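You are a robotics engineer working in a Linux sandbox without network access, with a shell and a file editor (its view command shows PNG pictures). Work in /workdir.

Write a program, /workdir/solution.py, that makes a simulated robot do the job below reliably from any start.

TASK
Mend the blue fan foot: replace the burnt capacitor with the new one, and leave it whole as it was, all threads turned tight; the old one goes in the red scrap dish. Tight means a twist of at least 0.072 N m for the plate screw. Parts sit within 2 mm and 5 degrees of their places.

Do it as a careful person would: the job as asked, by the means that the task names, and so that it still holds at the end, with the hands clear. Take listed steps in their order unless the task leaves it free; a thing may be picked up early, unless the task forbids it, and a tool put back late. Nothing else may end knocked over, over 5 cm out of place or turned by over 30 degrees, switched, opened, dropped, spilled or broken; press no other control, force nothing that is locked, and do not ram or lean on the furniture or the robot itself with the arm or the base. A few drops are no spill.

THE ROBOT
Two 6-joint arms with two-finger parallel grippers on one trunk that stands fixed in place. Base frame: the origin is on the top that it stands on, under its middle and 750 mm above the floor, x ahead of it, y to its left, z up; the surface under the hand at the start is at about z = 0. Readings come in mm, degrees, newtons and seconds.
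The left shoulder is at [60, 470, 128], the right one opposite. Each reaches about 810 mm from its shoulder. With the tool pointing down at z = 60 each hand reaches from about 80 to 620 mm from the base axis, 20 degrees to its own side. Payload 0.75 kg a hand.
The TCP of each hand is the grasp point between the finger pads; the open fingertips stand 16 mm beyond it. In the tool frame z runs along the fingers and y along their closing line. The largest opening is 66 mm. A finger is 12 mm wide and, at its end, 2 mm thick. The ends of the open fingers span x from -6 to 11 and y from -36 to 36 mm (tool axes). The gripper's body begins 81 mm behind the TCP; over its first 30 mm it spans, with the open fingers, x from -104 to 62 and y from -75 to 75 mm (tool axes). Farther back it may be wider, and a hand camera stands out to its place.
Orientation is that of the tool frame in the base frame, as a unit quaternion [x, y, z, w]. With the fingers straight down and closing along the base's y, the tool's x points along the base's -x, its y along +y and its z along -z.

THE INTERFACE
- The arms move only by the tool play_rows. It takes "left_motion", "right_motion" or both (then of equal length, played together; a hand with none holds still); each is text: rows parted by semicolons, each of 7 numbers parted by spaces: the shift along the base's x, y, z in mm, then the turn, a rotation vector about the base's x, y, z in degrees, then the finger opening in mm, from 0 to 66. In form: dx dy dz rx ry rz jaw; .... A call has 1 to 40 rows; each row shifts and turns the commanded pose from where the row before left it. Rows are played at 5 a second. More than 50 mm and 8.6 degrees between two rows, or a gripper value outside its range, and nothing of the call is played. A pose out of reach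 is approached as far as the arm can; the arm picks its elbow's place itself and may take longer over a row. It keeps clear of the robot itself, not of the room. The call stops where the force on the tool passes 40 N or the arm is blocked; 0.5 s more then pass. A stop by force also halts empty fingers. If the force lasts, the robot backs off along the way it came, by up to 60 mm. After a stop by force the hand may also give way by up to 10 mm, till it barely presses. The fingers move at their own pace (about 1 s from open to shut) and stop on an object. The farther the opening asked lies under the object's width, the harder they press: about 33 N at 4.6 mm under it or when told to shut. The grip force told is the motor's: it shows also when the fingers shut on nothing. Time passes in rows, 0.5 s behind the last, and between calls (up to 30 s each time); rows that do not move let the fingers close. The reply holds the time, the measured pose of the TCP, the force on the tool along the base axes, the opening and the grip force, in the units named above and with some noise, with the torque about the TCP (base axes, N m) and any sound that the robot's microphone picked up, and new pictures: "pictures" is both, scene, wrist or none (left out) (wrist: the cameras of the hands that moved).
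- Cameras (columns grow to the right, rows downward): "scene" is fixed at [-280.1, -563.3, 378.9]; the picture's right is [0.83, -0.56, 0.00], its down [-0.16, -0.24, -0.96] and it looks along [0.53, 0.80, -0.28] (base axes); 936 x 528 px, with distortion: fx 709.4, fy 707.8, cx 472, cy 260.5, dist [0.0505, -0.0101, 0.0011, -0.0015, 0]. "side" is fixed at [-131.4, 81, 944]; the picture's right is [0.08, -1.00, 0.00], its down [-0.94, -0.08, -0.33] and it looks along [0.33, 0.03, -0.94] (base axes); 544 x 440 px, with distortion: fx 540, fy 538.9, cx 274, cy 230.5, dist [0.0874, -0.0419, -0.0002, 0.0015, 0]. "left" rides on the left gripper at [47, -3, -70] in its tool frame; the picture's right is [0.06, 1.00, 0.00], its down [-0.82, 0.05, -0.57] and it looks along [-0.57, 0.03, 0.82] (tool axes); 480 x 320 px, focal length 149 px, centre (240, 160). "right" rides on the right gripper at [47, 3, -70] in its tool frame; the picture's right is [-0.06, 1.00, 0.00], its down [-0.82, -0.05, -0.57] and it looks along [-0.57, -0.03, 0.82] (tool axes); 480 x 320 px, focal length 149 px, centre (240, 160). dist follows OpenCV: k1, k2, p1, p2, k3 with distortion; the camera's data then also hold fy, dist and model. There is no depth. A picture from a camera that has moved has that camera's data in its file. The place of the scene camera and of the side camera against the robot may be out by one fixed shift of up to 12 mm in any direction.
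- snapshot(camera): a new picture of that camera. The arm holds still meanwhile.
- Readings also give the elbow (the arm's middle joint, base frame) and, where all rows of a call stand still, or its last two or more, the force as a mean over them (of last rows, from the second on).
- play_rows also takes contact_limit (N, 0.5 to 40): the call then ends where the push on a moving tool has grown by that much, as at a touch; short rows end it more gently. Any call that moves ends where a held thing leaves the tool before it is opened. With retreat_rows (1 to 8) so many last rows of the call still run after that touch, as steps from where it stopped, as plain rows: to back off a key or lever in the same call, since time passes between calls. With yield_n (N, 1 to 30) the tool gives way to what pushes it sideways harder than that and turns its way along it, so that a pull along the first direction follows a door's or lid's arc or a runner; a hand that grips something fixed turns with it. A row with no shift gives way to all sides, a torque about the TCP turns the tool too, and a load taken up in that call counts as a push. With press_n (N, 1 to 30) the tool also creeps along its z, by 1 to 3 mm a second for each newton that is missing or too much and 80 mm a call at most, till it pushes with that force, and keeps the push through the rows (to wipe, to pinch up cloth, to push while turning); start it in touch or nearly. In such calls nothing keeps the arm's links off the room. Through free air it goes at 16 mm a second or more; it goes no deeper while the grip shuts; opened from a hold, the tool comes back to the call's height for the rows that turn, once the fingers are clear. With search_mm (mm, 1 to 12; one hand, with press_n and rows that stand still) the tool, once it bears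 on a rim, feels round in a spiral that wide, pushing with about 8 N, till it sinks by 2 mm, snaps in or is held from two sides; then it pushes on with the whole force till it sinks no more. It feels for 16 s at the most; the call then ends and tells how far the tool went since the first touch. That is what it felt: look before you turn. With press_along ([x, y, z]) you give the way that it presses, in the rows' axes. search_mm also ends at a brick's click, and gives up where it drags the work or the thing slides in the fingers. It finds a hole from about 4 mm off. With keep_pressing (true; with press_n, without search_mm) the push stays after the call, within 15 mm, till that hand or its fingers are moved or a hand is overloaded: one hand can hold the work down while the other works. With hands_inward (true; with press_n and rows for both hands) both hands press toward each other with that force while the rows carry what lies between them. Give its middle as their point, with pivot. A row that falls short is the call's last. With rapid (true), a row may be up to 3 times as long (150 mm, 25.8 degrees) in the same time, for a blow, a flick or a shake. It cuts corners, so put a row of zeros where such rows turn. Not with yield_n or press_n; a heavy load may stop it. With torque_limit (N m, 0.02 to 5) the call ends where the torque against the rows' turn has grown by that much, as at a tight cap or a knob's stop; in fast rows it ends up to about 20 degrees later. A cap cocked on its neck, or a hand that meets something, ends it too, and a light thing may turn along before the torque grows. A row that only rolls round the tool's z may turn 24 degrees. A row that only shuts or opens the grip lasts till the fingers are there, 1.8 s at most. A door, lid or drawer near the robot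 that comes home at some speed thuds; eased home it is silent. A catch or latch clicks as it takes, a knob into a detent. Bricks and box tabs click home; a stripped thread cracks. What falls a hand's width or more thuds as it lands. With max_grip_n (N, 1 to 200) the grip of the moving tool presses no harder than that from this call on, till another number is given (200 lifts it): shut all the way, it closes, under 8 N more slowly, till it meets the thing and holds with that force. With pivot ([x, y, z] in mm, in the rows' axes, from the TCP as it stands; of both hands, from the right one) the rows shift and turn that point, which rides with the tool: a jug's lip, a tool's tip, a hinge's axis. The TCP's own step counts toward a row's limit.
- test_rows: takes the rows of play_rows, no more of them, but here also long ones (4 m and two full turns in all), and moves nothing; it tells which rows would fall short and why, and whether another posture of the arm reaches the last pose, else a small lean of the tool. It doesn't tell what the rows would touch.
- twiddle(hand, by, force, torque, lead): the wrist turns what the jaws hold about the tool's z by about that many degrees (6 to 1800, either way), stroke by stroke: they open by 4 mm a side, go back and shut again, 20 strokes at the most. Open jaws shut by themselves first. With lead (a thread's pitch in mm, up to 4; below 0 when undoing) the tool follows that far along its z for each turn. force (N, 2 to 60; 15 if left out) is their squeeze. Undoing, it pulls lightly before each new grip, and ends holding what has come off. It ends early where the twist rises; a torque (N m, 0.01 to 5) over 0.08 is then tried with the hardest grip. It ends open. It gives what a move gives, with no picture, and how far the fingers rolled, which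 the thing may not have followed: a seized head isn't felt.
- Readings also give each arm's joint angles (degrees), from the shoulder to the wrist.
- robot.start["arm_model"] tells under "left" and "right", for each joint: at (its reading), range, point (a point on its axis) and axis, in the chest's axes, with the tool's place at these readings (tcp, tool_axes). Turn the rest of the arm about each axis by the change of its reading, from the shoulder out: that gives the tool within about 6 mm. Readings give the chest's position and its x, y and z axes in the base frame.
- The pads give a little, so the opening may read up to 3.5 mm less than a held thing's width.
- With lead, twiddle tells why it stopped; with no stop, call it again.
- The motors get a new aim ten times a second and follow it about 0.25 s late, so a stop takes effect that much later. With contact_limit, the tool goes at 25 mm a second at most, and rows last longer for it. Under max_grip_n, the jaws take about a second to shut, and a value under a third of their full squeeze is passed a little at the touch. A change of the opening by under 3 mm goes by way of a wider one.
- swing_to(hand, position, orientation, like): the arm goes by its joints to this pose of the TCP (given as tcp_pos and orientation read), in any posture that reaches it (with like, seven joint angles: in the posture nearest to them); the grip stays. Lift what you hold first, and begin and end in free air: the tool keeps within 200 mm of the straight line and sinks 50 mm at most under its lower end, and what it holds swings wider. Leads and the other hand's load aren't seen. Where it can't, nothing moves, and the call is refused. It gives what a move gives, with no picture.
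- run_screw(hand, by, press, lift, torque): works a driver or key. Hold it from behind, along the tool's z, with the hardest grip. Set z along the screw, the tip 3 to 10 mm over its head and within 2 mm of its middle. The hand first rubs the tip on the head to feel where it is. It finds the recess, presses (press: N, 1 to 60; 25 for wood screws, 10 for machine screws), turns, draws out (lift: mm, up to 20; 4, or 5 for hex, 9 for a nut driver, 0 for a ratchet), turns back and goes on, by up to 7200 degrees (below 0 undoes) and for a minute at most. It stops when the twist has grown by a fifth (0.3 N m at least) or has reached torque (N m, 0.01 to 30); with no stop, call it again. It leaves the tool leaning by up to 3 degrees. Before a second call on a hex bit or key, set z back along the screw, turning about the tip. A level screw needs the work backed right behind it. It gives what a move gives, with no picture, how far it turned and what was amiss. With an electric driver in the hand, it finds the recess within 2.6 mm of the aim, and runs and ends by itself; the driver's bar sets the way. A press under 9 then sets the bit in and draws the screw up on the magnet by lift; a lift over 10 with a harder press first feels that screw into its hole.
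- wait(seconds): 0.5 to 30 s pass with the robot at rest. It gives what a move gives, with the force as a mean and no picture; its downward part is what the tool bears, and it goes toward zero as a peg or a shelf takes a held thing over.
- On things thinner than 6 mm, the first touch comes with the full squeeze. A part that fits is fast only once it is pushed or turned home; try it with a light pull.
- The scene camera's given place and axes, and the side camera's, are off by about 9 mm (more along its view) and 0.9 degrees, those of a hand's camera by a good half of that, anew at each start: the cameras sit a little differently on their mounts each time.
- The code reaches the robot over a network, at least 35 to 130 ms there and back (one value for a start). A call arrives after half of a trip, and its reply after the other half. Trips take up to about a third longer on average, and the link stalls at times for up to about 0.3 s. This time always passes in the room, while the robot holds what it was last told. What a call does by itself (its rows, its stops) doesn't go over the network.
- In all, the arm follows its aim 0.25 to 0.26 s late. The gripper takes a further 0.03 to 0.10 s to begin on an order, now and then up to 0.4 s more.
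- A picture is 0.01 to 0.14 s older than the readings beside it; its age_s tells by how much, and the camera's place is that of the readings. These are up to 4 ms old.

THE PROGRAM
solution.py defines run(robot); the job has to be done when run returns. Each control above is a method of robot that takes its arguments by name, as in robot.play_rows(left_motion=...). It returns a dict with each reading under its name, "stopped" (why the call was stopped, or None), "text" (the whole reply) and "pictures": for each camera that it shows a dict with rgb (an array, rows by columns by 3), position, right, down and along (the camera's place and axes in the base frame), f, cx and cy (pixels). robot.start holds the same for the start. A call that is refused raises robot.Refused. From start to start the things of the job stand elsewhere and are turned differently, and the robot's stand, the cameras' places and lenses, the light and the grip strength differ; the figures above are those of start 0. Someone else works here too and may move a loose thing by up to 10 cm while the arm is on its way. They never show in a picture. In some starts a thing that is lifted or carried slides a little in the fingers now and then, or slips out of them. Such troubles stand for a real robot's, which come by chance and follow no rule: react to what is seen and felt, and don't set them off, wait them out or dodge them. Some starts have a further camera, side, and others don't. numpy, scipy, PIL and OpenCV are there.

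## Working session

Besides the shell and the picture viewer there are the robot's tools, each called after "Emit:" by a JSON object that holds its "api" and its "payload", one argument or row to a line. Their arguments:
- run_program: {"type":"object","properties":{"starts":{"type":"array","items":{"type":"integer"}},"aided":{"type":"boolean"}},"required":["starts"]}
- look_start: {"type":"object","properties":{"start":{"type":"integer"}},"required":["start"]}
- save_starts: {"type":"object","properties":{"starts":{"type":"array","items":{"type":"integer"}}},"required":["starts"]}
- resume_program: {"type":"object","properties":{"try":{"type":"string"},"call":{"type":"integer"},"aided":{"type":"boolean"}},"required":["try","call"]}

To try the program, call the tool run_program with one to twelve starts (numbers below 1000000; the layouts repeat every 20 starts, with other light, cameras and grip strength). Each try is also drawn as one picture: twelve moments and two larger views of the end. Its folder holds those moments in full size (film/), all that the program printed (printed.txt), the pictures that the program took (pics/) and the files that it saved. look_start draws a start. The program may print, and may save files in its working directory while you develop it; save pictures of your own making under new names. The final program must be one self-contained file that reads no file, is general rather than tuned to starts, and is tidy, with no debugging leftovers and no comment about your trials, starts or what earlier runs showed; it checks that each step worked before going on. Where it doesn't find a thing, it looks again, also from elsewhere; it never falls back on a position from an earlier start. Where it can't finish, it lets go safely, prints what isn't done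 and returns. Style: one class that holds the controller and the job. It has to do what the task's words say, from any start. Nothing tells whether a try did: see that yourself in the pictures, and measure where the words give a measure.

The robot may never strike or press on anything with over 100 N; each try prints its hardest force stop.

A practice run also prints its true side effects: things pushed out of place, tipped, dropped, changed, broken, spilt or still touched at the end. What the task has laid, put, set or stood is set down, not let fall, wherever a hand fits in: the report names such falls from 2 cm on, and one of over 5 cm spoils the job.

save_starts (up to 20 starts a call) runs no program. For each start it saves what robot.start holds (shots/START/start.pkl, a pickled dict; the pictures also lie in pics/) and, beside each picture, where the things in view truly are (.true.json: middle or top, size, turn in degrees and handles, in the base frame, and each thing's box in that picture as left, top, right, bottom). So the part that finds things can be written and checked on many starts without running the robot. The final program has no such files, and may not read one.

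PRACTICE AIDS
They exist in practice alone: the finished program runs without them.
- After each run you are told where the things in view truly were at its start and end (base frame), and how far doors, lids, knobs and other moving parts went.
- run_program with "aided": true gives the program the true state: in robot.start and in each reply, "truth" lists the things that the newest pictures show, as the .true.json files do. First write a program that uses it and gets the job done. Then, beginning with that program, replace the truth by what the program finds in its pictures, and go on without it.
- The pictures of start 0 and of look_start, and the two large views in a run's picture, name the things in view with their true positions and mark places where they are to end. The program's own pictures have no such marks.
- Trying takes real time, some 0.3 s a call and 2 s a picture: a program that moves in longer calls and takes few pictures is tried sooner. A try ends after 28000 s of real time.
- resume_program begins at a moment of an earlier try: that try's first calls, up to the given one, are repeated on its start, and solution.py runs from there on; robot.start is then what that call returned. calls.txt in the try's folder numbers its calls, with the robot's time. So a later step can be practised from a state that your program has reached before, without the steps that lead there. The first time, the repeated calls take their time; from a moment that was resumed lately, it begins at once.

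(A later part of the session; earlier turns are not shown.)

```bash
cd /workdir && cat src/00_head.py src/10_arm.py
```

```text
"""Replace the capacitor in the blue fan foot.

All places are in the work frame: its origin lies on the table under the middle
of the foot, its axes run along the foot's sides. Each hand learns how its joint
readings map to that frame from what its own camera sees of the foot's rim.
Lengths are in mm, angles in degrees.
"""
from itertools import product
from types import SimpleNamespace

import cv2
import numpy as np
from scipy import ndimage
from scipy.spatial.transform import Rotation

# The parts.
MAT_Z, BORDER_Z, CLEAT_Z, RIM_Z, PLATE_Z = 8.0, 13.0, 24.0, 52.0, 51.0
CARRY_Z, OVERHEAD_Z, PARK_Z, FRONT_X = 82.0, 255.0, 270.0, 175.0
SCREWS = np.array([[55.0, 55, 0], [-55, 55, 0], [55, -55, 0], [-55, -55, 0]])
BOSS_Z, DISH_Z, HEAD_HEIGHT, HEAD_WIDTH, RIB_WIDTH = 48.0, 12.0, 3.1, 7.9, 14.0
STROKE, TWIST, WORK_Y = 190.0, 0.15, -48.0
# Pairs of strokes on a screw: the angle of each, and how far over the plate the fingertips keep.
UNDO = [(-STROKE, rise) for rise in (-0.4, 0.2, 0.6, 0.6, 0.6, 0.4, 0.0)]
RUN_IN = [(STROKE, rise) for rise in (1.1, 1.1, 1.1, 0.8, 0.2, -0.4)]
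CAPACITOR, DISH, TRAY = (37.0, 15.0, 25.0), (92.0, 72.0), (240.0, 500.0)
DRIVER_TIP_Z, HOLDER_Z, HANDLE_Z, CAP_Z, DRIVER_YAW = 10.0, 83.0, 148.0, 203.0, 50.0

# The hand: straight edges and the outline of one finger, with y counted from its pad.
TIP, PAD_X = 15.0, 3.3
FINGER_EDGES = np.array([
    [[17.76, 23.03, -33.42], [7.92, 0.76, 16.3]], [[11.61, 0.1, 14.7], [2.06, -0.07, 14.99]],
    [[-0.95, -0.28, 17.22], [-26.01, 6.75, -52.09]], [[3.65, 6.1, -20.23], [9.66, 6.07, -43.11]],
    [[10.13, 6.37, -44.49], [19.15, 7.59, -54.1]], [[18.65, 7.69, -56.49], [7.48, 7.55, -56.57]]])
FINGER_OUTLINE = np.array([[9, 0, 16], [0, 0, 16], [-31, 7, -66], [-31, 7, -85],
                           [-31, 300, -85], [18, 300, -33], [18, 23, -33]], float)
JOINT_FRICTION = np.array([0.35, 0.55, 0.38, 0.05, 0.08, 0.2])
JOINT_STIFFNESS = 7000.0  # N mm for each degree, at the shoulder and the elbow.
PECKS = np.array([[0, 0, 0], [0, 0, 0], [1.5, 0, 0], [-1.5, 0, 0], [0, 1.5, 0], [0, -1.5, 0]])
STILL = np.zeros(6)
FIRST_DOUBT = np.array([4, 0.4, 0.4, 3, 3, 4, 60, 60, 2.0])
POSE_SCATTER = np.array([0.3, 0.3, 0.3, 0.1, 0.1, 0.1])


def require(condition, trouble):
    if not condition:
        raise RuntimeError(trouble)


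def frame(position=(0, 0, 0), turn=(0, 0, 0)):
    """A 4 x 4 pose from a position and a rotation vector."""
    pose = np.eye(4)
    pose[:3, :3] = cv2.Rodrigues(np.radians(np.array(turn, float)))[0]
    pose[:3, 3] = position
    return pose


def upright(position, yaw):
    """The tool pointing down, with its camera looking toward yaw."""
    return frame(position, (0, 0, yaw)) @ frame(turn=(0, 180, 0))


def raised(pose, height):
    return frame((0, 0, height)) @ pose


def nudge(pose, step):
    """The pose shifted and turned by six numbers given in the outer axes."""
    moved = frame(turn=step[3:6]) @ pose
    moved[:3, 3] = pose[:3, 3] + step[:3]
    return moved


def gap(goal, pose):
    """The step that nudges pose to goal."""
    turn = Rotation.from_matrix(goal[:3, :3] @ pose[:3, :3].T).as_rotvec(degrees=True)
    return np.r_[goal[:3, 3] - pose[:3, 3], turn]


def place(pose, points):
    return np.asarray(points, float) @ pose[:3, :3].T + pose[:3, 3]


def wrap(angle, period=360.0):
    return (angle + period / 2) % period - period / 2


def eased(rows, length):
    """The shares of a way that are done after each row; a fast move gets a soft start and end."""
    count = int(rows) + 1
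    shares = np.arange(1.0, count + 1)
    return (np.r_[0.3, shares[:-1], count - 0.4, count - 0.12, count] if length / count > 3 else shares) / count


def square_distance(points, half, radius):
    """How far points lie outside a level square with round corners."""
    local = abs(np.asarray(points)[..., :2]) - (half - radius)
    return np.linalg.norm(np.maximum(local, 0), axis=-1) + np.minimum(local.max(-1), 0) - radius


def filled(low, high, spacing=12.0):
    """A grid of points that fills a box."""
    axes = [np.linspace(a, b, int((b - a) / spacing) + 2) for a, b in zip(low, high)]
    return np.stack(np.meshgrid(*axes), -1).reshape(-1, 3)


def rounded_square(half, radius, z, step=3.0):
    """Points on a level square with round corners, and their outward normals."""
    flat = half - radius
    side = np.linspace(-flat, flat, int(2 * flat / step))
    arc = np.linspace(0, np.pi / 2, int(radius * np.pi / 2 / step) + 2)[1:-1]
    normals = np.vstack([np.tile([1.0, 0, 0], (len(side), 1)), np.c_[np.cos(arc), np.sin(arc), 0 * arc]])
    points = radius * normals + [flat, 0, z]
    points[:, 1] += np.r_[side, np.full(len(arc), flat)]
    turns = [frame(turn=(0, 0, a)) for a in (0, 90, 180, 270)]
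    return np.vstack([place(t, points) for t in turns]), np.vstack([place(t, normals) for t in turns])


def circle(radius, centre, count=24):
    angles = np.arange(count) * 2 * np.pi / count
    return centre + radius * np.c_[np.cos(angles), np.sin(angles), 0 * angles]


def box(size, centre=(0, 0, 0)):
    return centre + (np.mgrid[:2, :2, :2].reshape(3, -1).T - 0.5) * size


def lying_plate(spot):
    """How the plate comes to lie with its middle at a spot: on the foot, leaning on it or beside it."""
    out = square_distance(spot, 80, 30)
    if not -5 < out < 70:
        return frame((*spot[:2], RIM_Z + 3 if out < 0 else BORDER_Z + 5))
    away, slope = spot - np.clip(spot, -50, 50), (RIM_Z - BORDER_Z) / (80 + out)
    turn = np.degrees(slope) * np.cross([0, 0, 1], away) / np.linalg.norm(away)
    return frame((*spot[:2], RIM_Z + 3 - slope * out), turn)


def robust_step(residuals, x, prior):
    """One Gauss-Newton step with Cauchy weights; prior is the information that holds x at zero."""
    r = residuals(x)
    jac = np.array([(residuals(x + 1e-3 * e) - r) / 1e-3 for e in np.eye(len(x))]).T
    dx = np.zeros(len(x))
    for _ in range(8):
        weighted = jac.T / (1 + (r + jac @ dx) ** 2)
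        information = weighted @ jac + prior
        dx = -np.linalg.solve(information, weighted @ r + prior @ x)
    return x + dx, r + jac @ dx, information


def project(view, camera, points):
    local = (np.asarray(points, float) - camera[:3, 3]) @ camera[:3, :3]
    return view.centre + view.f * local[..., :2] / np.maximum(local[..., 2:], 1e-3)


def back_project(view, camera, pixels, z):
    flat = (np.asarray(pixels, float) - view.centre) / view.f
    rays = np.concatenate([flat, np.ones(flat.shape[:-1] + (1,))], -1) @ camera[:3, :3].T
    return camera[:3, 3] + rays * (z - camera[2, 3]) / np.minimum(rays[..., 2:], -1e-3)


def sample(image, pixels):
    if image.ndim == 3:
        return np.stack([sample(channel, pixels) for channel in cv2.split(image)], -1)
    return ndimage.map_coordinates(image, [pixels[..., 1], pixels[..., 0]], order=1, mode="nearest")


def edge_pixels(view, camera, points, tangents):
    """Where points of an edge fall in the picture, and the edge's unit normals there."""
    pixels = project(view, camera, points)
    along = project(view, camera, points + 0.1 * tangents) - pixels
    along /= np.linalg.norm(along, axis=1, keepdims=True) + 1e-12
    return pixels, np.c_[along[:, 1], -along[:, 0]]


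def find_edges(image, pixels, normals, reach):
    """The steepest rise, or change of colour, within reach along each normal: its place and its slope."""
    steps = np.arange(-reach - 1, reach + 1.01, 0.25)
    line = pixels[:, None] + steps[:, None] * normals[:, None]
    aside = np.c_[-normals[:, 1], normals[:, 0]][:, None]
    profile = sum(sample(image, line + k * aside) for k in (-1, 0, 1)) / 3
    slope = 4 * ndimage.gaussian_filter1d(profile, 2.5, axis=1, order=1, mode="nearest")
    if image.ndim == 3:
        slope = np.sqrt(slope.mean(2) ** 2 + 6 * slope.var(2))
    row = np.arange(len(pixels))
    at = np.argmax((slope * np.exp(-0.5 * (steps / reach) ** 2))[:, 4:-4], axis=1) + 4
    for _ in range(3):
        at = at + (slope[row, at + 1] > slope[row, at]) - 1 * (slope[row, at - 1] > slope[row, at])
    before, peak, after = slope[row, at - 1], slope[row, at], slope[row, at + 1]
    offset = steps[at] + 0.125 * np.clip((before - after) / np.minimum(before - 2 * peak + after, -1e-9), -2, 2)
    return pixels + offset[:, None] * normals, np.where(abs(offset) < reach, peak, 0)


def grid(half, cell):
    """A level square of points round the origin."""
    steps = np.arange(-round(half / cell), round(half / cell) + 1) * cell
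    return np.stack(np.meshgrid(steps, steps, 0.0, indexing="ij"), -1)[:, :, 0]


def top_view(view, image, places):
    """What the image shows at a grid of places."""
    return cv2.remap(image, np.float32(project(view, view.camera, places)), None, cv2.INTER_LINEAR)


def cover(view, points):
    """The pixels that a convex body hides."""
    mask, points = np.zeros_like(view.light), points[(points - view.camera[:3, 3]) @ view.camera[:3, 2] > 20]
    if len(points):
        cv2.fillConvexPoly(mask, cv2.convexHull(np.int32(project(view, view.camera, points))), 1)
    return mask


def find_ring(view, near, reach, bore, radius):
    """The best place within reach for a bright level ring round a dark hole, and how well it matches."""
    half = int(2 * radius + 7)
    out = np.hypot(*np.mgrid[-half:half + 1, -half:half + 1] * 0.5)
    hole, ring, outside = out < bore - 0.4, (out > bore + 0.7) & (out < radius - 0.5), abs(out - radius - 2.2) < 1
    kernel = np.float32(ring / ring.sum() - 0.6 * hole / hole.sum() - 0.4 * outside / outside.sum())
    places = grid(reach + half / 2, 0.5) + near
    match = cv2.matchTemplate(top_view(view, view.light, places), kernel, cv2.TM_CCOEFF_NORMED)
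    _, score, _, (j, i) = cv2.minMaxLoc(match)
    return places[i + half, j + half], score


def patches(view, mask, z):
    """The mask's patches, taken to lie at height z: for each its pose, with x the long way, and its two sizes."""
    found = []
    for contour in cv2.findContours(np.uint8(mask * view.free), cv2.RETR_EXTERNAL, cv2.CHAIN_APPROX_NONE)[0]:
        if len(contour) > 12 and sample(cv2.erode(view.free, None), contour).min() > 0:
            outline = back_project(view, view.camera, contour, z)[..., :2]
            centre, sizes, yaw = cv2.minAreaRect(np.float32(outline))
            found.append((frame((*centre, z), (0, 0, yaw + 90 * (sizes[1] > sizes[0]))), max(sizes), min(sizes)))
    return found


def silhouette(view, pose, parts):
    """Points and tangents along the outlines of a body's convex parts, in the body's frame."""
    points, tangents = [], []
    for part in parts:
        pixels = np.clip(project(view, view.camera, place(pose, part)), -2000, 2000)
        hull = cv2.convexHull(pixels.astype(np.float32), returnPoints=False)[:, 0]
        for i, j in zip(hull, np.roll(hull, -1)):
            count = min(int(np.linalg.norm(pixels[j] - pixels[i]) / 2.5) + 1, 30)
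            points.append(part[i] + (np.arange(count)[:, None] + 0.5) / count * (part[j] - part[i]))
            tangents += [(part[j] - part[i]) / np.linalg.norm(part[j] - part[i])] * count
    return np.vstack(points), np.array(tangents)


def outline_edges(view, pose, parts, reach):
    """Points of a body's outline, each with the edge found near it in the picture and a weight."""
    points, tangents = silhouette(view, pose, parts)
    pixels, normals = edge_pixels(view, view.camera, place(pose, points), tangents @ pose[:3, :3].T)
    found, slope = find_edges(view.colour, pixels, normals, reach)
    weight, visible = (slope > 2) * np.clip(slope / 10, 0.3, 1) * 4 / reach, sample(view.free, pixels) > 0.99
    return points[visible], found[visible], normals[visible], weight[visible]


def fit_body(views, pose, parts, spread, reaches):
    """Fit a body's pose to its outlines; gives the pose and the share of the visible outline that agrees."""
    def misses(step):
        moved = pose @ frame(step[:3], step[3:])
        return np.concatenate([((project(view, view.camera, place(moved, points)) - found) * normals).sum(1)
                               for view, (points, found, normals, _) in zip(views, edges)])
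    x = np.zeros(6)
    for reach in reaches:
        edges = [outline_edges(view, pose @ frame(x[:3], x[3:]), parts, reach) for view in views]
        weight = np.concatenate([edge[3] for edge in edges])
        x = robust_step(lambda step: misses(step) * weight, x, np.diag(np.array(spread, float) ** -2))[0]
    return pose @ frame(x[:3], x[3:]), np.sum((abs(misses(x)) < 0.9) & (weight > 0)) / max(len(weight), 12)


# The plate as convex parts, counted from the middle of its top: the slab, the rib and the screw heads.
SCREW_HEAD = np.vstack([circle(4, (0, 0, 0.6)), circle(4, (0, 0, 2.8)), circle(3.4, (0, 0, 3.7))])
PLATE = [np.vstack([rounded_square(74.3, 24.3, z, 8)[0] for z in (0, -3)]), box((14, 61, 10), (0, 0, 5)),
         *(SCREW_HEAD + screw for screw in SCREWS)]
BLOCK, SOCKET = [box(CAPACITOR), box(CAPACITOR)[1::2]], frame((0, 0, 31.5), (0, 0, 90))
FOOT = np.vstack([rounded_square(80, 30, z, 10)[0] for z in (MAT_Z, RIM_Z)])
SEAT, RIB_GRIP = frame((0, 0, PLATE_Z)), upright((0, 0, 18), -90) @ frame((-PAD_X, 0, 0))
# The room that the hand takes up: rail, camera, bracket and wrist; and one finger.
HAND = np.vstack([filled((-42, -75, -108), (16, 75, -81)), filled((16, -16, -95), (62, 16, -65)),
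                  filled((-104, -24, -152), (-20, 24, -98)), filled((-30, -32, -235), (30, 32, -108), 25)])
FINGER = np.vstack([np.linspace(*ends, 10) for ends in (
    ((8, 2, 15), (18, 24, -33)), ((-2, 2, 15), (-31, 7, -66)), ((-2, 2, 15), (-20, 38, -66)))])


class FanFootRepair:
    """The controller of both arms, and the job."""

    def __init__(self, robot):
        self.robot = robot
        self.reply = robot.start
        self.right = self.make_arm("right", -1)
        self.left = self.make_arm("left", 1)
        self.holder = None  # The mouth of the screwdriver's holder.
        self.dish = None
        self.socket = SOCKET  # The way round in which the new capacitor goes in.
        self.plate = None  # Its pose while it is off the foot.
        self.plate_level = None  # The height at which the fingertips meet the seated plate.
        self.tray_shift = 0.0
        self.slip = None  # The two ends of the way on which a load was lost.
        self.sounds = ""

    # ------------------------------------------------------------------ the arms

    def make_arm(self, name, side):
        model = self.robot.start["arm_model"][name]
        chest = np.array(self.robot.start["chest position"], float)
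        axes = np.array(model["axis"], float)
        real = np.linalg.norm(axes, axis=1) > 0.5
        tool, mount = frame(chest + model["tcp"]), frame((47.2, -2.8 * side, -70.9))
        tool[:3, :3] = Rotation.from_matrix(np.array(model["tool_axes"]).T).as_matrix()
        mount[:3, :3] = Rotation.from_euler("ZXZ", [-90 - 3.45 * side, 35.1, 180], degrees=True).as_matrix()
        arm = SimpleNamespace(
            name=name, side=side, real=real, tool=tool, mount=mount,
            axes=axes[real] / np.linalg.norm(axes[real], axis=1, keepdims=True),
            points=np.array(model["point"])[real] + chest, rest=np.array(model["at"])[real],
            limits=np.array(model["range"])[real], jaw=66.0,
            # The pose of the load in the tool's frame, and its pose where it was taken.
            load=None, origin=None,
            # The height of the seated plate's top, as this hand's fingertips feel it.
            level=PLATE_Z,
            # What to add to the six joint readings, and then to the position, to reach the work frame.
            offsets=np.zeros(9), doubt=np.diag(FIRST_DOUBT ** 2),
            # How far each joint's command must lie from its angle to bear the arm's weight.
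            lead=np.array([0, -0.9, -0.5, 0, 0, 0]), slack=np.zeros(6))
        self.read(arm)
        arm.command = self.forward(arm, arm.joints)[0]
        return arm

    @staticmethod
    def forward(arm, joints):
        """The tool's pose at these joint angles, and how it changes with each of them."""
        pose, axes, points = np.eye(4), [], []
        for axis, point, angle in zip(arm.axes, arm.points, joints - arm.rest):
            axes.append(pose[:3, :3] @ axis)
            points.append(place(pose, point))
            link = frame(turn=axis * angle)
            link[:3, 3] = point - link[:3, :3] @ point
            pose = pose @ link
        pose = pose @ arm.tool
        return pose, np.c_[np.radians(np.cross(axes, pose[:3, 3] - points)), axes].T

    def inverse(self, arm, goal, joints):
        """The joint angles for a pose, found from nearby ones; None if it is out of reach."""
        for _ in range(30):
            pose, jac = self.forward(arm, joints)
            miss = gap(goal, pose)
            if np.abs(miss).max() < 0.004:
                joints = wrap(joints)
                within = (joints > arm.limits[:, 0] + 1) & (joints < arm.limits[:, 1] - 1)
                return joints if within.all() else None
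            step = np.linalg.solve(jac.T @ jac + 1e-4 * np.eye(6), jac.T @ miss)
            joints = joints + step * min(1.0, 15 / np.abs(step).max())
        return None

    def read(self, arm):
        """Take over the last reply; the tool's pose refines the rounded joint readings."""
        joints = np.array(self.reply[arm.name + "_joint angles"], float)[arm.real]
        told = frame(self.reply[arm.name + "_tcp_pos"])
        told[:3, :3] = Rotation.from_quat(self.reply[arm.name + "_orientation"]).as_matrix()
        pose, jac = self.forward(arm, joints)
        arm.joints = joints + np.linalg.solve(jac.T @ jac + 2 * np.eye(6), jac.T @ gap(told, pose))
        arm.opening = self.reply[arm.name + "_opening"]
        arm.force = np.array(self.reply[arm.name + "_force"], float)
        arm.moment = np.array(self.reply[arm.name + "_moment"], float)

    def pose(self, arm, joints=None):
        """Where the tool is in the work frame, now or at these joint readings."""
        joints = arm.joints if joints is None else joints
        return frame(arm.offsets[6:]) @ self.forward(arm, joints + arm.offsets[:6])[0]

    def held(self, arm):
        """The pose of the hand's load, or of the empty hand."""
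        return self.pose(arm) if arm.load is None else self.pose(arm) @ arm.load

    def joints_for(self, arm, goal, near=None):
        """The joint readings at which the tool has this pose in the work frame, or None."""
        if near is None:
            near = min((np.array([70.0, 20, 80, 0, 80, roll]) for roll in (-135, -45, 45, 135)),
                       key=lambda joints: np.linalg.norm(gap(goal, self.pose(arm, joints))[3:]))
        joints = self.inverse(arm, frame(-arm.offsets[6:]) @ goal, near + arm.offsets[:6])
        return None if joints is None else joints - arm.offsets[:6]

    def take(self, reply):
        """Take over a reply; gives the reason why its call was stopped, if it was."""
        self.reply = reply
        self.sounds += str(reply.get("heard") or "")
        self.read(self.left)
        self.read(self.right)
        return reply["stopped"] or ""

    def swing(self, arm, joints):
        """Go to these joint angles. Unlike rows, this leaves the command known."""
        arm.command, like = self.forward(arm, joints + arm.lead)[0], np.zeros(len(arm.real))
        like[arm.real] = joints
        self.take(self.robot.swing_to(
            hand=arm.name, position=arm.command[:3, 3].tolist(), like=like.tolist(),
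            orientation=Rotation.from_matrix(arm.command[:3, :3]).as_quat().tolist()))

    def play(self, arm, rows, **options):
        """Play rows of (step, opening) and keep track of the command; False if a twist or a lost pinch ends them."""
        arm.slack = np.zeros(6)
        for first in range(0, len(rows), 40):
            batch, before = rows[first:first + 40], self.held(arm)
            text = "; ".join(" ".join(f"{v:.4f}" for v in (*step, jaw)) for step, jaw in batch)
            for step, arm.jaw in batch:
                arm.command = nudge(arm.command, step)
            stop = self.take(self.robot.play_rows(**{arm.name + "_motion": text}, **options))
            if stop:
                arm.command = self.forward(arm, arm.joints + arm.lead)[0]
            if arm.load is not None and (arm.opening < 6 or "left the tool" in stop):
                self.slip, arm.load = np.array([before[:3, 3], self.held(arm)[:3, 3]]), None
                raise RuntimeError(f"the load slipped out of the {arm.name} hand")
            if stop:
                require("torque" in stop or "left the tool" in stop, stop)
                return False
        return True

    def shift(self, arm, way):
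        """Shift the command as it stands, so that the arm goes on bearing its load and doesn't dip."""
        shares = np.diff(eased(np.linalg.norm(way) / 8, 99), prepend=0)
        self.play(arm, [(share * np.r_[way, 0, 0, 0], arm.jaw) for share in shares])

    def rows_through(self, arm, commands, jaw):
        """Rows that lead the command through these sets of joint angles."""
        rows, last = [], arm.command
        for joints in commands:
            pose = self.forward(arm, joints)[0]
            step = gap(pose, last)
            parts = int(max(np.linalg.norm(step[:3]) / 48, np.linalg.norm(step[3:]) / 8.4)) + 1
            rows += [(step / parts, jaw)] * parts
            last = pose
        return rows

    def follow(self, arm, path, jaw, learn=True):
        """Go through joint readings. Each command leads by the joint's friction, and drops that lead at the end."""
        signs, commands = np.zeros(6), []
        for last, joints in zip([arm.joints, *path], path):
            signs = np.where(abs(joints - last) > 0.04 / len(path), np.sign(joints - last), signs)
            commands.append(joints + arm.lead + signs * JOINT_FRICTION)
        commands += [commands[-1], path[-1] + arm.lead]
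        jaw = arm.jaw if jaw is None else jaw
        require(any(self.play(arm, self.rows_through(arm, commands, jaw)) for _ in range(2)), "a move was cut short")
        if learn:
            arm.lead[:3] += 0.5 * np.clip(path[-1] - arm.joints, -0.6, 0.6)[:3]

    def move(self, arm, goal, speed=30.0, jaw=None, learn=True):
        """Go straight to a pose; speed is in mm a row."""
        start, path = self.pose(arm), [arm.joints]
        way = gap(goal, start)
        for share in eased(max(np.linalg.norm(way[:3]) / speed, np.linalg.norm(way[3:]) / 7), np.abs(way).max()):
            path.append(self.joints_for(arm, nudge(start, share * way), path[-1]))
            require(path[-1] is not None, f"a pose is out of the {arm.name} arm's reach")
        self.follow(arm, path[1:], jaw, learn)

    def carry(self, arm, goal, speed=25.0, learn=True):
        """Move the load straight to a pose."""
        self.move(arm, goal @ np.linalg.inv(arm.load), speed, learn=learn)

    def overhead(self, arm, joints, height):
        """These joint readings with the hand lifted to a height; it is drawn in and righted as far as that needs."""
        unrolled = joints * [1, 1, 1, 1, 1, 0]
        pose = self.pose(arm, unrolled)
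        inward = (arm.points[1] + arm.offsets[6:] - pose[:3, 3]) * [0.3, 0.3, 0]
        relief = np.r_[inward, np.degrees(np.cross(pose[:3, 2], [0, 0, -1]))]
        for share in np.linspace(0, 1, 11) if height > pose[2, 3] + 5 else ():
            found = self.joints_for(arm, nudge(raised(pose, height - pose[2, 3]), share * relief), unrolled)
            if found is not None and found[2] > 20:
                return np.r_[found[:5], joints[5]]
        return joints

    def travel(self, arm, goal, jaw=None, heights=(0, 130, 190, OVERHEAD_Z)):
        """Go to a pose by the joints, at the lowest of these heights at which the way is clear."""
        end, jaw = self.joints_for(arm, goal), arm.jaw if jaw is None else jaw
        require(end is not None, f"a pose is out of the {arm.name} arm's reach")
        for height in heights:
            path = [arm.joints]
            for stop in (self.overhead(arm, arm.joints, height), self.overhead(arm, end, height), end):
                last = path[-1]
                way = np.linalg.norm(gap(self.pose(arm, stop), self.pose(arm, last))[:3])
                if way > 0.01 or len(path) == 1 and stop is end:
                    rows = max(way / 35, np.abs(stop - last).max() / 7)
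                    path += [last + share * (stop - last) for share in eased(rows, 99)]
            room = [self.clearance(arm, joints, max(jaw, arm.opening)) for joints in path]
            if min(room) > min(12, room[0] - 2, room[-1] - 2):
                break
        self.follow(arm, path[1:], jaw)

    def clearance(self, arm, joints, jaw):
        """How far the hand and forearm are from the foot, the screwdriver and the leaflet's side of the table."""
        tool = self.pose(arm, joints)
        fingers = FINGER + [0, jaw / 2, 0]
        points = place(tool, np.vstack([HAND, fingers, fingers * [1, -1, 1]]))
        x, y, z = points.T
        out = square_distance(points, 80, 30)
        room = [np.maximum(abs(out + 2.5) - 2.5, z - RIM_Z), 0.8 * (FRONT_X + 0.7 * z - x),
                np.max([abs(out - 8) - 8, np.minimum(abs(x), abs(y)) - 31, z - CLEAT_Z], axis=0),
                np.maximum(abs(abs(x) - TRAY[0] / 2 + 2) - 4, z - BORDER_Z)]
        if self.holder is not None:
            upper = self.pose(arm, np.r_[joints[:3], arm.rest[3:] - arm.offsets[3:6]]) @ np.linalg.inv(arm.tool)
            for body, radius in ((points, 20), (np.linspace(*place(upper, arm.points[[2, 4]]), 20), 55)):
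                room.append(np.hypot(np.hypot(*(body - self.holder)[:, :2].T), np.maximum(body[:, 2] - 198, 0)) - radius)
        return min(part.min() for part in room)

    def creep(self, arm, point, stride, rests=1):
        """One short step of the load or the empty hand toward a point, allowing for the joints that stick."""
        wanted = np.clip((point - self.held(arm)[:3, 3]) * [0.7, 0.7, 1], [-2, -2, -stride], [2, 2, stride])
        jac, before, slack = self.forward(arm, arm.joints)[1], arm.joints, arm.slack
        rates, step = np.linalg.inv(jac)[:, :3], np.zeros(3)
        for _ in range(60):
            pull = slack + rates @ step
            step += 0.3 * (wanted - jac[:3] @ (pull - np.clip(pull, -JOINT_FRICTION, JOINT_FRICTION)) - 0.06 * step)
        self.play(arm, [(np.r_[step, 0, 0, 0], arm.jaw)] + [(STILL, arm.jaw)] * rests)
        moved = arm.joints - before
        slack = np.where(abs(moved) > 0.08, np.sign(moved), slack + rates @ step - moved)
        arm.slack = np.clip(slack, -JOINT_FRICTION, JOINT_FRICTION)

    def steer(self, arm, point, stride=2.5):
        """Creep straight up or down to a point; False if something is in the way."""
        way = point[2] - self.held(arm)[2, 3]
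        for _ in range(int(abs(way) / stride) + 4):
            self.creep(arm, point, stride)
            if (point[2] - self.held(arm)[2, 3]) * np.sign(way) < 0.6:
                return True
            if arm.force[2] * np.sign(way) < -12:
                break
        return False

    def swirl(self, arm, point, radius):
        """Swing the load from the wrist in a shrinking spiral that ends over a point."""
        spiral = np.tile(circle(radius, 0, 8), (5, 1)) * np.linspace(1, 0, 40)[:, None] + point - self.held(arm)[:3, 3]
        commands = np.tile(self.inverse(arm, arm.command, arm.joints), (len(spiral), 1))
        commands[:, 3:5] += np.linalg.solve(self.forward(arm, arm.joints)[1][:2, 3:5], spiral[:, :2].T).T
        self.play(arm, self.rows_through(arm, commands, arm.jaw))

    def stiffness(self, arm):
        """How many newtons the tool presses for each mm that its command lies too low."""
        return 3.4e5 / np.sum((arm.command[:2, 3] - arm.points[1, :2]) ** 2)

    def touch_down(self, arm, point, press=4.0):
        """Creep down toward a point till the tool bears on something; gives the push, or 0 if there was none."""
        self.set_jaw(arm, arm.jaw)
        forces = [arm.force[2]]
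        while len(forces) < 30 and self.held(arm)[2, 3] > point[2] + 0.6:
            self.creep(arm, point, np.clip(3 / self.stiffness(arm), 0.6, 2), rests=2)
            push = arm.force[2] - np.median(forces[:3])
            if push > press:
                return push
            forces.append(arm.force[2])
        return 0.0

    def press(self, arm, force):
        """Lean the shoulder and the elbow so that the tool presses straight down with that much more force."""
        lean = -np.degrees(self.forward(arm, arm.joints)[1][2]) * [0, 1, 1, 0, 0, 0] * force / JOINT_STIFFNESS
        command = self.inverse(arm, arm.command, arm.joints)
        self.play(arm, self.rows_through(arm, [command + share * lean for share in (0.4, 0.8, 1, 1, 1)], arm.jaw))

    def set_jaw(self, arm, jaw):
        self.play(arm, [(STILL, jaw)] * 2)
```

```bash
cd /workdir && cat src/20_sight.py
```

```text
    # ------------------------------------------------------------------ sight

    def picture(self, arm):
        """A picture of the hand's camera, with the fingers masked and the colours balanced."""
        shot = self.robot.snapshot(camera=arm.name)["pictures"][arm.name]
        rgb = shot["rgb"].astype(np.float32)
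        view = SimpleNamespace(f=shot["f"], centre=np.array([shot["cx"], shot["cy"]]) - 0.5, opening=arm.opening,
                               light=rgb @ np.float32([0.299, 0.587, 0.114]), camera=self.pose(arm) @ arm.mount)
        fingers = np.zeros(view.light.shape, np.uint8)
        for side in (-1, 1):
            outline = project(view, arm.mount, (FINGER_OUTLINE + [0, arm.opening / 2, 0]) * [1, side, 1])
            cv2.fillPoly(fingers, [np.round(outline).astype(np.int32)], 1)
        view.free = np.pad(1 - cv2.dilate(fingers, np.ones((5, 5)))[3:-3, 3:-3], 3).astype(np.float32)
        core = cv2.erode(fingers, np.ones((9, 9))) > 0
        black = rgb[core & (view.light <= np.percentile(view.light[core], 70))].mean(0)
        colours = cv2.blur(rgb, (3, 3))[(view.free > 0) & (rgb.max(2) < 248)]
        ranked = colours[np.argsort(colours.sum(1))]
        white = np.median(ranked[int(0.8 * len(ranked)):int(0.97 * len(ranked))], axis=0)
        view.colour = cv2.GaussianBlur(np.maximum((rgb - black) / np.maximum(white - black, 10) * 125 + 25, 0),
                                       (0, 0), 0.7)
        red, green, blue = cv2.split(view.colour)
        view.red = (red - green - abs(green - blue)) / (red + green + blue + 60)
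        view.blue = np.clip(((blue - red) / (blue + red + 80) - 0.09) / 0.08, 0, 1) * view.free
        return view

    @staticmethod
    def finger_edges(opening):
        points, tangents = [], []
        counts = (20, 4, 30, 8, 10, 8) if opening > 40 else (20, 4, 30)
        for side in (-1, 1):
            for (first, last), count in zip(FINGER_EDGES, counts):
                margin = 0.25 if count == 4 else 0.1
                shares = np.linspace(margin, 1 - margin, count)[:, None]
                points.append((first + shares * (last - first) + [0, opening / 2, 0]) * [1, side, 1])
                tangents += [-side * (last - first) * [1, side, 1] / np.linalg.norm(last - first)] * count
        return np.vstack(points), np.array(tangents)

    def fit_mount(self, arm, views):
        """How the camera sits on the hand, from the edges of the fingers; and the share of edges that agree."""
        grid = np.arange(-21, 21.1, 1.5)
        shifts = np.stack(np.meshgrid(grid, grid, grid), -1).reshape(-1, 3)
        shifts = shifts[np.linalg.norm(shifts @ arm.mount[:3, :3] / [3, 3, 6], axis=1) < 4.5]
        edges, score = [(view, *self.finger_edges(view.opening)) for view in views], 0
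        for view, points, tangents in edges:
            normals = 3 * edge_pixels(view, arm.mount, points, tangents)[1]
            pixels, image = project(view, arm.mount, points - shifts[:, None]), np.log(view.light + 15)
            score = score + np.clip(sample(image, pixels + normals) - sample(image, pixels - normals), -0.5, 0.5).sum(1)
        x = np.r_[shifts[np.argmax(score)], 0, 0, 0]
        for reach in (6, 4, 3, 2, 2):
            seen = []
            for view, points, tangents in edges:
                pixels, normals = edge_pixels(view, nudge(arm.mount, x), points, tangents)
                found, slope = find_edges(view.light, pixels, normals, reach)
                seen.append(np.c_[points, found, normals][slope > 4])
            points, found, normals = np.split(np.vstack(seen), [3, 5], axis=1)
            x, misses, _ = robust_step(
                lambda s: ((project(views[0], nudge(arm.mount, s), points) - found) * normals).sum(1) * 6 / reach,
                x, np.diag(np.array([4, 4, 6, 0.2, 0.2, 0.2]) ** -2.0))
        return nudge(arm.mount, x), np.sum(abs(misses) < 1.5) / sum(len(e[1]) for e in edges)

    @staticmethod
    def find_foot(view):
        """Search a whole picture for the blue rim; gives the camera's rough pose in the work frame."""
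        cell, half = 3.0, 34
        x, y = np.mgrid[-half:half + 1, -half:half + 1] * cell
        kernels = {}
        for yaw in range(-16, 17, 4):
            local = abs(place(frame(turn=(0, 0, -yaw)), np.stack([x, y, 0 * x], -1))[..., :2]) - 50
            depth = np.linalg.norm(np.maximum(local, 0), axis=2) + np.minimum(local.max(2), 0) - 27.5
            ring, inside, outside = np.exp(-0.5 * (depth / 3) ** 2), abs(depth + 16) < 8, abs(depth - 18) < 7
            kernels[yaw] = np.float32(ring / ring.sum() - 0.5 * inside / inside.sum() - 0.5 * outside / outside.sum())
        x, y = np.mgrid[-30:420:cell, -330:380:cell]
        table, best = np.stack([x, y, np.full(x.shape, RIM_Z)], -1), (-np.inf, None)
        for rise, roll, pitch in np.mgrid[-10:11:10, -9:10:3, -9:10:3].reshape(3, -1).T:
            camera = nudge(view.camera, np.array([0, 0, rise, roll, pitch, 0.0]))
            pixels = project(view, camera, table).astype(np.float32)
            plan = cv2.remap(view.blue, pixels[..., 0], pixels[..., 1], cv2.INTER_LINEAR)
            for yaw, kernel in kernels.items():
                _, score, _, (j, i) = cv2.minMaxLoc(cv2.matchTemplate(plan, kernel, cv2.TM_CCORR))
                if score > best[0]:
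                    foot = frame(table[i + half, j + half] * [1, 1, 0], (0, 0, yaw))
                    best = score, np.linalg.inv(foot) @ camera
        return best[1]

    @staticmethod
    def fit_rim(view, camera, prior):
        """Fit the camera's pose to the rim. Gives the step to it, its information and the share of edges that agree."""
        outer, outward = rounded_square(80, 30, RIM_Z)
        tangents, middle, x = np.cross([0, 0, 1], outward), outer - 2.5 * outward, np.zeros(6)
        for reach in (14, 8, 4):
            guess, steps = nudge(camera, x), np.arange(-reach - 5, reach + 5.1, 0.5)
            blue = sample(view.blue, project(view, guess, middle[:, None] + steps[:, None] * outward[:, None]))
            ridge = (blue[:, 8:-12] + blue[:, 12:-8] - blue[:, :-20] - blue[:, 20:]) / 2
            found, normals = edge_pixels(view, guess, middle + steps[10 + ridge.argmax(1), None] * outward, tangents)
            good = (ridge.max(1) > 0.25) & (sample(view.free, found) > 0.99)
            x = robust_step(lambda s: ((project(view, nudge(camera, s), middle) - found) * normals).sum(1)[good]
                            * 4 / reach, x, prior)[0]
        points, off_rim = np.vstack([outer, outer - 5 * outward]), np.vstack([outward, -outward])
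        tangents, is_outer = np.vstack([tangents, tangents]), np.arange(len(points)) < len(outer)
        for reach in (2.5, 1.5, 1.5):
            guess = nudge(camera, x)
            pixels, normals = edge_pixels(view, guess, points, tangents)
            width = ((project(view, guess, points - 2.5 * off_rim) - pixels) * normals).sum(1, keepdims=True)
            normals *= np.sign(width)
            width = np.minimum(abs(width), 2.5)
            darker = sample(view.light, pixels + width * normals) < sample(view.light, pixels - 1.5 * normals)
            normals[darker & is_outer] *= -1
            found, slope = find_edges(view.light, pixels, normals, reach)
            visible = sample(view.free, pixels) > 0.99
            good = visible & (slope > 3)
            weight = (np.clip(slope / 15, 0.3, 1) * np.clip(width[:, 0] / 2, 0.3, 1))[good] * 5 / reach
            x, misses, information = robust_step(
                lambda s: ((project(view, nudge(camera, s), points) - found) * normals).sum(1)[good] * weight, x, prior)
        return x, information, np.sum(abs(misses / weight) < 0.75) / max(visible.sum(), 120)

    @staticmethod
    def fit_bosses(view, camera, prior):
        """Like fit_rim, for the open foot: by the four screw bosses and the rim's outer edge."""
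        bosses, spots, x = [], [], np.zeros(6)
        for boss in SCREWS + [0, 0, BOSS_Z]:
            spot, score = find_ring(view, boss, 8, 2.6, 6.8)
            if score > 0.4 and sample(view.free, project(view, camera, circle(6, spot))).min() > 0.5:
                bosses.append(boss)
                spots.append(project(view, camera, spot))
        if len(bosses) < 2:
            return x, prior, 0.0
        x = robust_step(lambda s: (project(view, nudge(camera, s), bosses) - spots).ravel() / 2, x, prior / 4)[0]
        points, outward = rounded_square(80, 30, RIM_Z)
        points = np.vstack([points] + [circle(size, boss, 12) for boss in bosses for size in (2.6, 6.8)])
        tangents = np.cross([0, 0, 1], np.vstack([outward] + [circle(1, 0, 12)] * 2 * len(bosses)))
        for reach in (2.5, 1.5, 1.5):
            pixels, normals = edge_pixels(view, nudge(camera, x), points, tangents)
            found, slope = find_edges(view.colour, pixels, normals, reach)
            visible = sample(view.free, pixels) > 0.99
            good = visible & (slope > 3)
            weight = np.clip(slope / 15, 0.3, 1)[good] * 5 / reach
            x, misses, information = robust_step(
                lambda s: ((project(view, nudge(camera, s), points) - found) * normals).sum(1)[good] * weight, x, prior)
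        return x, information, np.sum(abs(misses / weight) < 0.75) / max(visible.sum(), 120)

    def unsettle(self, shift=1.0, turn=0.6):
        """Note that the foot may have shifted and turned by about this much."""
        for arm in (self.left, self.right):
            swivel = np.zeros(9)
            swivel[0], swivel[6:] = 1, np.radians(np.cross(arm.axes[0], arm.points[0] + arm.offsets[6:]))
            arm.doubt += turn ** 2 * np.outer(swivel, swivel) + np.diag([0] * 6 + [shift, shift, 0]) ** 2

    def look(self, arm):
        """Take a picture and correct the arm's offsets by the foot in it; view.agreed tells how well it fitted."""
        view = self.picture(arm)
        tool = self.pose(arm)
        arm.doubt += np.diag([0.02, 0.01, 0.01, 0.02, 0.02, 0.05, 0.3, 0.3, 0.05]) ** 2
        lever = np.eye(6)
        lever[:3, 3:] = np.radians(np.cross(np.eye(3), view.camera[:3, 3] - tool[:3, 3])).T
        slopes = lever @ np.c_[self.forward(arm, arm.joints + arm.offsets[:6])[1], np.eye(6)[:, :3]]
        expected = slopes @ arm.doubt @ slopes.T + np.diag(POSE_SCATTER ** 2)
        fit = self.fit_rim if self.plate is None else self.fit_bosses
        step, information, view.agreed = fit(view, view.camera, np.linalg.inv(expected + np.eye(6)))
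        view.surprise = np.linalg.solve(lever, step)
        if view.agreed > 0.6:
            gain = arm.doubt @ slopes.T @ np.linalg.inv(expected + 6 * np.linalg.inv(information))
            arm.offsets += gain @ step
            arm.doubt -= gain @ slopes @ arm.doubt
            view.camera = self.pose(arm) @ arm.mount
        return view
```

```bash
cd /workdir && cat src/30_setup.py src/40_screws.py src/50_plate.py
```

```text
    # ------------------------------------------------------------------ getting ready

    def park(self, arm):
        """Draw the hand up and back to its own side."""
        shoulder = arm.points[1] + arm.offsets[6:]
        goal = upright((shoulder[0] + 130, shoulder[1] - 130 * arm.side, PARK_Z), -60 * arm.side)
        self.travel(arm, goal, heights=[PARK_Z])

    def use(self, arm):
        """Make room for this arm."""
        other = self.left if arm is self.right else self.right
        if other.command[1, 3] * other.side < 270 or other.command[2, 3] < 240:
            self.park(other)
        return arm

    def calibrate(self, arm, spot):
        """Learn how the camera sits on the hand, and where the foot is; the search begins at a spot in the base frame."""
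        yaw = -90 * arm.side
        for aside in (0, 60, -40, 120):
            arm.offsets, arm.doubt = np.zeros(9), np.diag(FIRST_DOUBT ** 2)
            x, y = spot[0], spot[1] + aside * arm.side
            self.move(arm, upright((x, y + 60 * arm.side, PARK_Z), yaw), 40, jaw=30)
            views = [self.picture(arm)]
            self.move(arm, upright((x, y, 200 if aside < 100 else PARK_Z), yaw), 40, jaw=66)
            arm.mount, agreed = self.fit_mount(arm, views + [self.picture(arm)])
            view = self.picture(arm)
            camera = self.find_foot(view)
            step, _, found = self.fit_rim(view, camera, np.diag(np.array([10, 10, 10, 3, 3, 3]) ** -2.0))
            if agreed > 0.5 and found > 0.6:
                break
        else:
            raise RuntimeError(f"the {arm.name} camera doesn't find the fan foot")
        tool = nudge(camera, step) @ np.linalg.inv(arm.mount)
        arm.offsets[6:8] = gap(tool, self.pose(arm))[:2]
        for _ in range(3):
            slopes = np.c_[self.forward(arm, arm.joints + arm.offsets[:6])[1], np.eye(6)[:, :3]]
            expected = slopes @ arm.doubt @ slopes.T + np.diag([2, 2, 2, 0.5, 0.5, 0.5]) ** 2
            arm.offsets += arm.doubt @ slopes.T @ np.linalg.solve(expected, gap(tool, self.pose(arm)))
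        for (x, y, z), turn in (((0, 20, 140), 0), ((0, 20, 130), 80), ((40, 40, 125), 0)):
            self.move(arm, upright((x, y * arm.side, z), yaw + turn * arm.side))
            self.look(arm)
        self.inspect(arm)

    def inspect(self, arm):
        """Look at the foot from above till its place is certain; gives the last view."""
        for x, y, z in ((0, 20, 120), (0, 15, 110), (20, 30, 140), (-20, 10, 150), (0, 20, 120)):
            self.travel(arm, upright((x, y * arm.side, z), -90 * arm.side), 66 if arm.load is None else 0)
            view = self.look(arm)
            if view.agreed > 0.6 and np.linalg.norm(view.surprise[:3]) < 2.5:
                return view
            self.unsettle(3, 1)
        raise RuntimeError("the fan foot isn't seen in its place")

    def slide_tray(self, distance):
        """Shift the tray along its length by the rib of the screwed-on plate."""
        arm = self.use(self.left)
        self.unsettle()
        self.inspect(arm)
        require(self.grasp(arm, SEAT @ RIB_GRIP, 34, RIB_WIDTH), "the plate's rib can't be gripped")
        start, lead = self.pose(arm), np.sign(distance) * np.array([3.0, 8, 0])
        for share in np.linspace(0, 1, int(abs(distance) / 15) + 3)[1:]:
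            goal = frame((0, share * distance, 0)) @ start
            self.move(arm, frame(lead) @ goal, 8, learn=False)
            lead = np.clip(lead + 0.7 * gap(goal, self.pose(arm))[:3], [-10, -16, -2], [10, 16, 2])
            if arm.opening < 6:
                break
        moved = gap(self.pose(arm), start)[:2]
        for each in (self.left, self.right):
            each.offsets[6:8] -= moved
        self.tray_shift += moved[1]
        self.move(arm, self.pose(arm), learn=False)
        self.set_jaw(arm, 34)
        self.move(arm, raised(self.pose(arm), 25))
        self.unsettle(4, 2)
        self.inspect(arm)
        require(abs(moved[1] - distance) < 15, "the tray didn't go the whole way")

    def grasp(self, arm, grip, jaw, width):
        """Come down on a thing of this width and shut the fingers on it; False if they don't get it."""
        self.travel(arm, raised(grip, 35), jaw)
        self.move(arm, raised(grip, 14), 15)
        if not self.steer(arm, grip[:3, 3]):
            self.press(arm, min(4 - arm.force[2], 0))
        if self.pose(arm)[2, 3] < grip[2, 3] + 2.6:
            self.set_jaw(arm, 0)
            if abs(arm.opening + 0.5 - width) < 2:
                return True
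        self.set_jaw(arm, jaw)
        self.move(arm, raised(grip, 35))
        return False

    def hold(self, arm, grip):
        """Note that the hand has taken a load; grip is the tool's pose in the load's frame."""
        arm.load = np.linalg.inv(grip)
        arm.origin, self.slip = self.held(arm), None

    def see_load(self, arm, parts, give):
        """Find anew how the load sits between the fingers; give is how far it may have sunk or tipped."""
        view, pads = self.picture(arm), self.pose(arm) @ frame((PAD_X, 0, TIP - 4))
        inside = np.linalg.inv(pads) @ self.held(arm)
        parts, spread = [place(inside, part) for part in parts], (3, 0.02, give, 0.02, 0.8 * give, 0.02)
        fits = [fit_body([view], pads @ frame((x, 0, z)), parts, spread, (3, 2, 1.5))
                for x, z in product((0, -3, 3), (0, -give, give))]
        found, agreed = fit_body([view], max(fits, key=lambda fit: fit[1])[0], parts, spread, (1.5, 1.5))
        dbg('#%d' % self.robot.n, 'load %.2f' % agreed, gap(np.linalg.inv(pads) @ found, np.eye(4)))
        if agreed > 0.56:
            arm.load = np.linalg.inv(self.pose(arm)) @ found @ inside

    def release(self, arm, push, jaw):
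        """Take the push off a thing that has been set down, let go of it and rise."""
        self.press(arm, -push)
        arm.load = None
        self.set_jaw(arm, jaw)
        self.move(arm, raised(self.pose(arm), 30), 10, learn=False)

    def lower(self, arm, goal):
        """Bring the load down at a pose till it bears on something; gives the push."""
        self.carry(arm, raised(goal, 20), 15)
        self.steer(arm, raised(goal, 5)[:3, 3], 3)
        return self.touch_down(arm, raised(goal, -12)[:3, 3], 3)
    # ------------------------------------------------------------------ the screws, by hand

    @staticmethod
    def roll_steps(arm, pivot, angle, count):
        """Steps that roll the hand about a pivot given in its own frame; above zero is the way that tightens."""
        poses = [arm.command @ pivot @ frame(turn=(0, 0, turn)) @ np.linalg.inv(pivot)
                 for turn in np.linspace(0, angle, count + 1)]
        return [gap(*pair) for pair in zip(poses[1:], poses)]

    def pinch_screw(self, arm, screw, yaw, rise):
        """Take hold of a screw's head that stands this far out."""
        for aside in PECKS[:4]:
            self.unsettle()
            self.inspect(arm)
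            grip = upright(screw + aside + [0, 0, arm.level + TIP + rise], yaw) @ frame((-PAD_X, 0, 0))
            if self.grasp(arm, grip, 26, HEAD_WIDTH):
                short = self.pose(arm)[2, 3] - grip[2, 3]
                arm.level += short if short > 0.7 else 0
                dbg('#%d' % self.robot.n, 'pinch', arm.name, '%.1f %.1f' % (short, arm.level), arm.force)
                return
            rise = max(rise - 1.5, -1)
        raise RuntimeError("a screw's head can't be gripped")

    def twirl(self, arm, angle, rise):
        """Give the pinched head two strokes, with the fingertips just clear of the plate; False if it is lost."""
        clear = self.pose(arm)[2, 3] - TIP - arm.level
        lift = 1.5 if clear < -0.2 and arm.force[2] > 3.5 else np.clip(0.5 * (rise - clear), -1, 0.5)
        back = self.roll_steps(arm, frame((PAD_X - 0.8, 0, 0)), -angle, 8)
        steps = [STILL, *back, STILL]
        rows = 2 * ([(step, 18) for step in steps] + [(-step, 0) for step in steps[::-1]])
        rows[1] = (back[0] + [0, 0, lift, 0, 0, 0], 18)
        return self.play(arm, rows, rapid=True) and abs(arm.opening - HEAD_WIDTH) < 1.5

    def spin_screw(self, screw, pairs):
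        """Twirl a screw with the hand on its side. A head that is run home may twist out of the fingers."""
        arm, pairs = self.use(self.left if screw[1] > 0 else self.right), list(pairs)
        for _ in range(8):
            self.pinch_screw(arm, screw, -20 * arm.side - pairs[0][0] / 2, pairs[0][1])
            while pairs and self.twirl(arm, *pairs[0]):
                pairs.pop(0)
            self.set_jaw(arm, 22 if arm.opening > 2 else 0)
            self.move(arm, raised(self.pose(arm), 30), learn=False)
            self.swing(arm, arm.joints)
            if pairs in ([], RUN_IN[-1:]):
                return
            arm.level -= 0.4
        raise RuntimeError("a screw keeps slipping out of the fingers")

    # ------------------------------------------------------------------ the plate

    def feel_plate(self, arm):
        """The height, by the joints alone, at which the fingertips meet the plate beside its rib."""
        grip = SEAT @ RIB_GRIP
        self.travel(arm, raised(grip, 20), 34)
        self.move(arm, raised(grip, 7), 10)
        push = self.touch_down(arm, raised(grip, -9)[:3, 3], 3)
        level = self.forward(arm, arm.joints)[0][2, 3]
        self.release(arm, push, 34)
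        dbg('#%d' % self.robot.n, 'level', level, self.plate_level, self.true('bottom'))
        return level

    def grip_plate(self, arm, pose):
        require(self.grasp(arm, pose @ RIB_GRIP, 34, RIB_WIDTH), "the plate's rib can't be gripped")
        self.hold(arm, RIB_GRIP)

    def free_plate(self, arm):
        """Lift the plate out of its seat and aside; False if the foot holds it back or comes along."""
        self.unsettle()
        self.inspect(arm)
        self.grip_plate(arm, SEAT)
        self.steer(arm, raised(self.held(arm), 12)[:3, 3], 3)
        self.shift(arm, (-18, 0, 2))
        view = self.picture(arm)
        rim = sample(view.blue, project(view, view.camera, filled((70, 0, RIM_Z), (86, 40, RIM_Z), 1))).mean()
        dbg('#%d' % self.robot.n, 'rim', rim, self.held(arm)[:3, 3], arm.force, self.true('blue fan'))
        if rim < 0.18 or self.held(arm)[0, 3] > -7:
            self.shift(arm, (18, 0, -2))
            self.seat_plate(arm)
        return arm.load is not None

    def survey(self, arm, ends, height):
        """Pictures from above a stretch, taken from either side of it in turn."""
        views = []
        for index, spot in enumerate(np.linspace(*ends, int(np.linalg.norm(ends[1] - ends[0]) / 100) + 2)):
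            above = upright((spot[0] + 30 * (-1) ** index, spot[1] + 15 * arm.side, height), -90 * arm.side)
            self.travel(arm, above, 66, (height, OVERHEAD_Z))
            views.append(self.picture(arm))
        return views

    def find_plate(self, arm, ends):
        """Search for the plate along a stretch, wider and from higher up if need be."""
        for height, margin in ((190, 30), (240, 110)):
            views = self.survey(arm, ends, height)
            spots = filled((*ends.min(0)[:2] - margin, 0), (*ends.max(0)[:2] + margin, 0), 20)[::2]
            fits = [fit_body(views, lying_plate(spot), PLATE[:2], (8, 8, 5, 4, 4, 4), (10, 6, 4, 2.5, 1.5))
                    for spot in spots]
            pose, agreed = max(fits, key=lambda fit: fit[1])
            dbg('#%d' % self.robot.n, 'find plate %.2f' % agreed, gap(pose, np.eye(4)), self.true('bottom', 'blue fan'))
            if agreed > 0.5:
                return pose
        raise RuntimeError("the plate isn't found")

    def approach_plate(self, arm):
        """Bring the hand over the loose plate and see just where it lies; it may have fallen into its seat."""
        if self.slip is not None:
            self.plate = self.find_plate(arm, self.slip)
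        for _ in range(3):
            self.travel(arm, self.plate @ frame((0, 20, 70)) @ RIB_GRIP, 66)
            pose, agreed = fit_body([self.picture(arm)], self.plate, PLATE[:2], (5, 5, 3, 2, 2, 3), (10, 6, 4, 2.5, 1.5))
            dbg('#%d' % self.robot.n, 'plate %.2f' % agreed, gap(pose, np.eye(4)), self.true('bottom', 'blue fan'))
            self.plate = pose if agreed > 0.55 else self.find_plate(arm, np.tile(pose[:3, 3], (2, 1)))
            if agreed > 0.55:
                break
        if np.abs(self.plate[:2, 3]).max() < 3:
            self.plate = self.slip = None

    def pick_plate(self, arm):
        """Take the plate if it is off its seat, and lift it till its screws hang free."""
        if arm.load is None and (self.plate is not None or self.slip is not None):
            self.approach_plate(arm)
            if self.plate is not None:
                self.grip_plate(arm, self.plate)
                self.steer(arm, raised(self.held(arm), 12)[:3, 3], 3)

    def carry_plate(self, arm, goal):
        """Bring the plate over a place, high enough for its screws to clear the rim."""
        self.shift(arm, (0, 0, CARRY_Z - self.held(arm)[2, 3]))
        self.see_load(arm, PLATE, 3)
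        self.carry(arm, raised(goal, CARRY_Z - goal[2, 3]))
        self.see_load(arm, PLATE, 3)

    def seat_plate(self, arm):
        """Let the plate down into the rim. Swirling it drags the tip of each screw into its boss."""
        middle = SEAT[:3, 3]
        self.steer(arm, middle + [0, 0, 10], 2)
        self.steer(arm, middle + [0, 0, 6], 1.2)
        dbg('seat', self.held(arm)[:3, 3], self.true('plate s', 'blue f'))
        for radius in (2.5, 4.5):
            self.swirl(arm, middle, radius)
            dbg('seat', self.held(arm)[:3, 3], self.true('plate s', 'blue f'))
        push = self.touch_down(arm, middle - [0, 0, 8], 3)
        dbg('seat', self.held(arm)[:3, 3], self.true('plate s', 'blue f'))
        self.swirl(arm, middle, 2.5)
        dbg('seat', self.held(arm)[:3, 3], self.true('plate s', 'blue f'))
        self.plate = None
        self.release(arm, push, 22)

    def take_plate_off(self):
        """Rest the plate across a corner of the tray, where its screws can hang down."""
        arm = self.use(self.left)
        if self.dish is None:
            self.find_dish(arm)
        self.pick_plate(arm)
        if arm.load is None and not self.free_plate(arm):
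            for screw in SCREWS[::-1]:
                self.spin_screw(screw, UNDO[-1:])
            raise RuntimeError("a screw still held the plate")
        self.plate = frame((-97 * np.sign(self.dish[0, 3]), 232, 16))
        self.carry_plate(arm, self.plate)
        self.release(arm, self.lower(arm, self.plate), 22)

    def put_plate_back(self):
        arm = self.use(self.left)
        if arm.load is None and self.slip is None:
            self.unsettle()
            self.inspect(arm)
            self.move(arm, upright((0, 0, 90), -90), 10)
            self.look(arm)
        self.pick_plate(arm)
        if arm.load is None:
            self.grip_plate(arm, raised(SEAT, 2))
        else:
            self.carry_plate(arm, SEAT)
        self.seat_plate(arm)
        require(self.feel_plate(arm) < self.plate_level + 1.2, "the plate stands proud of its seat")
```

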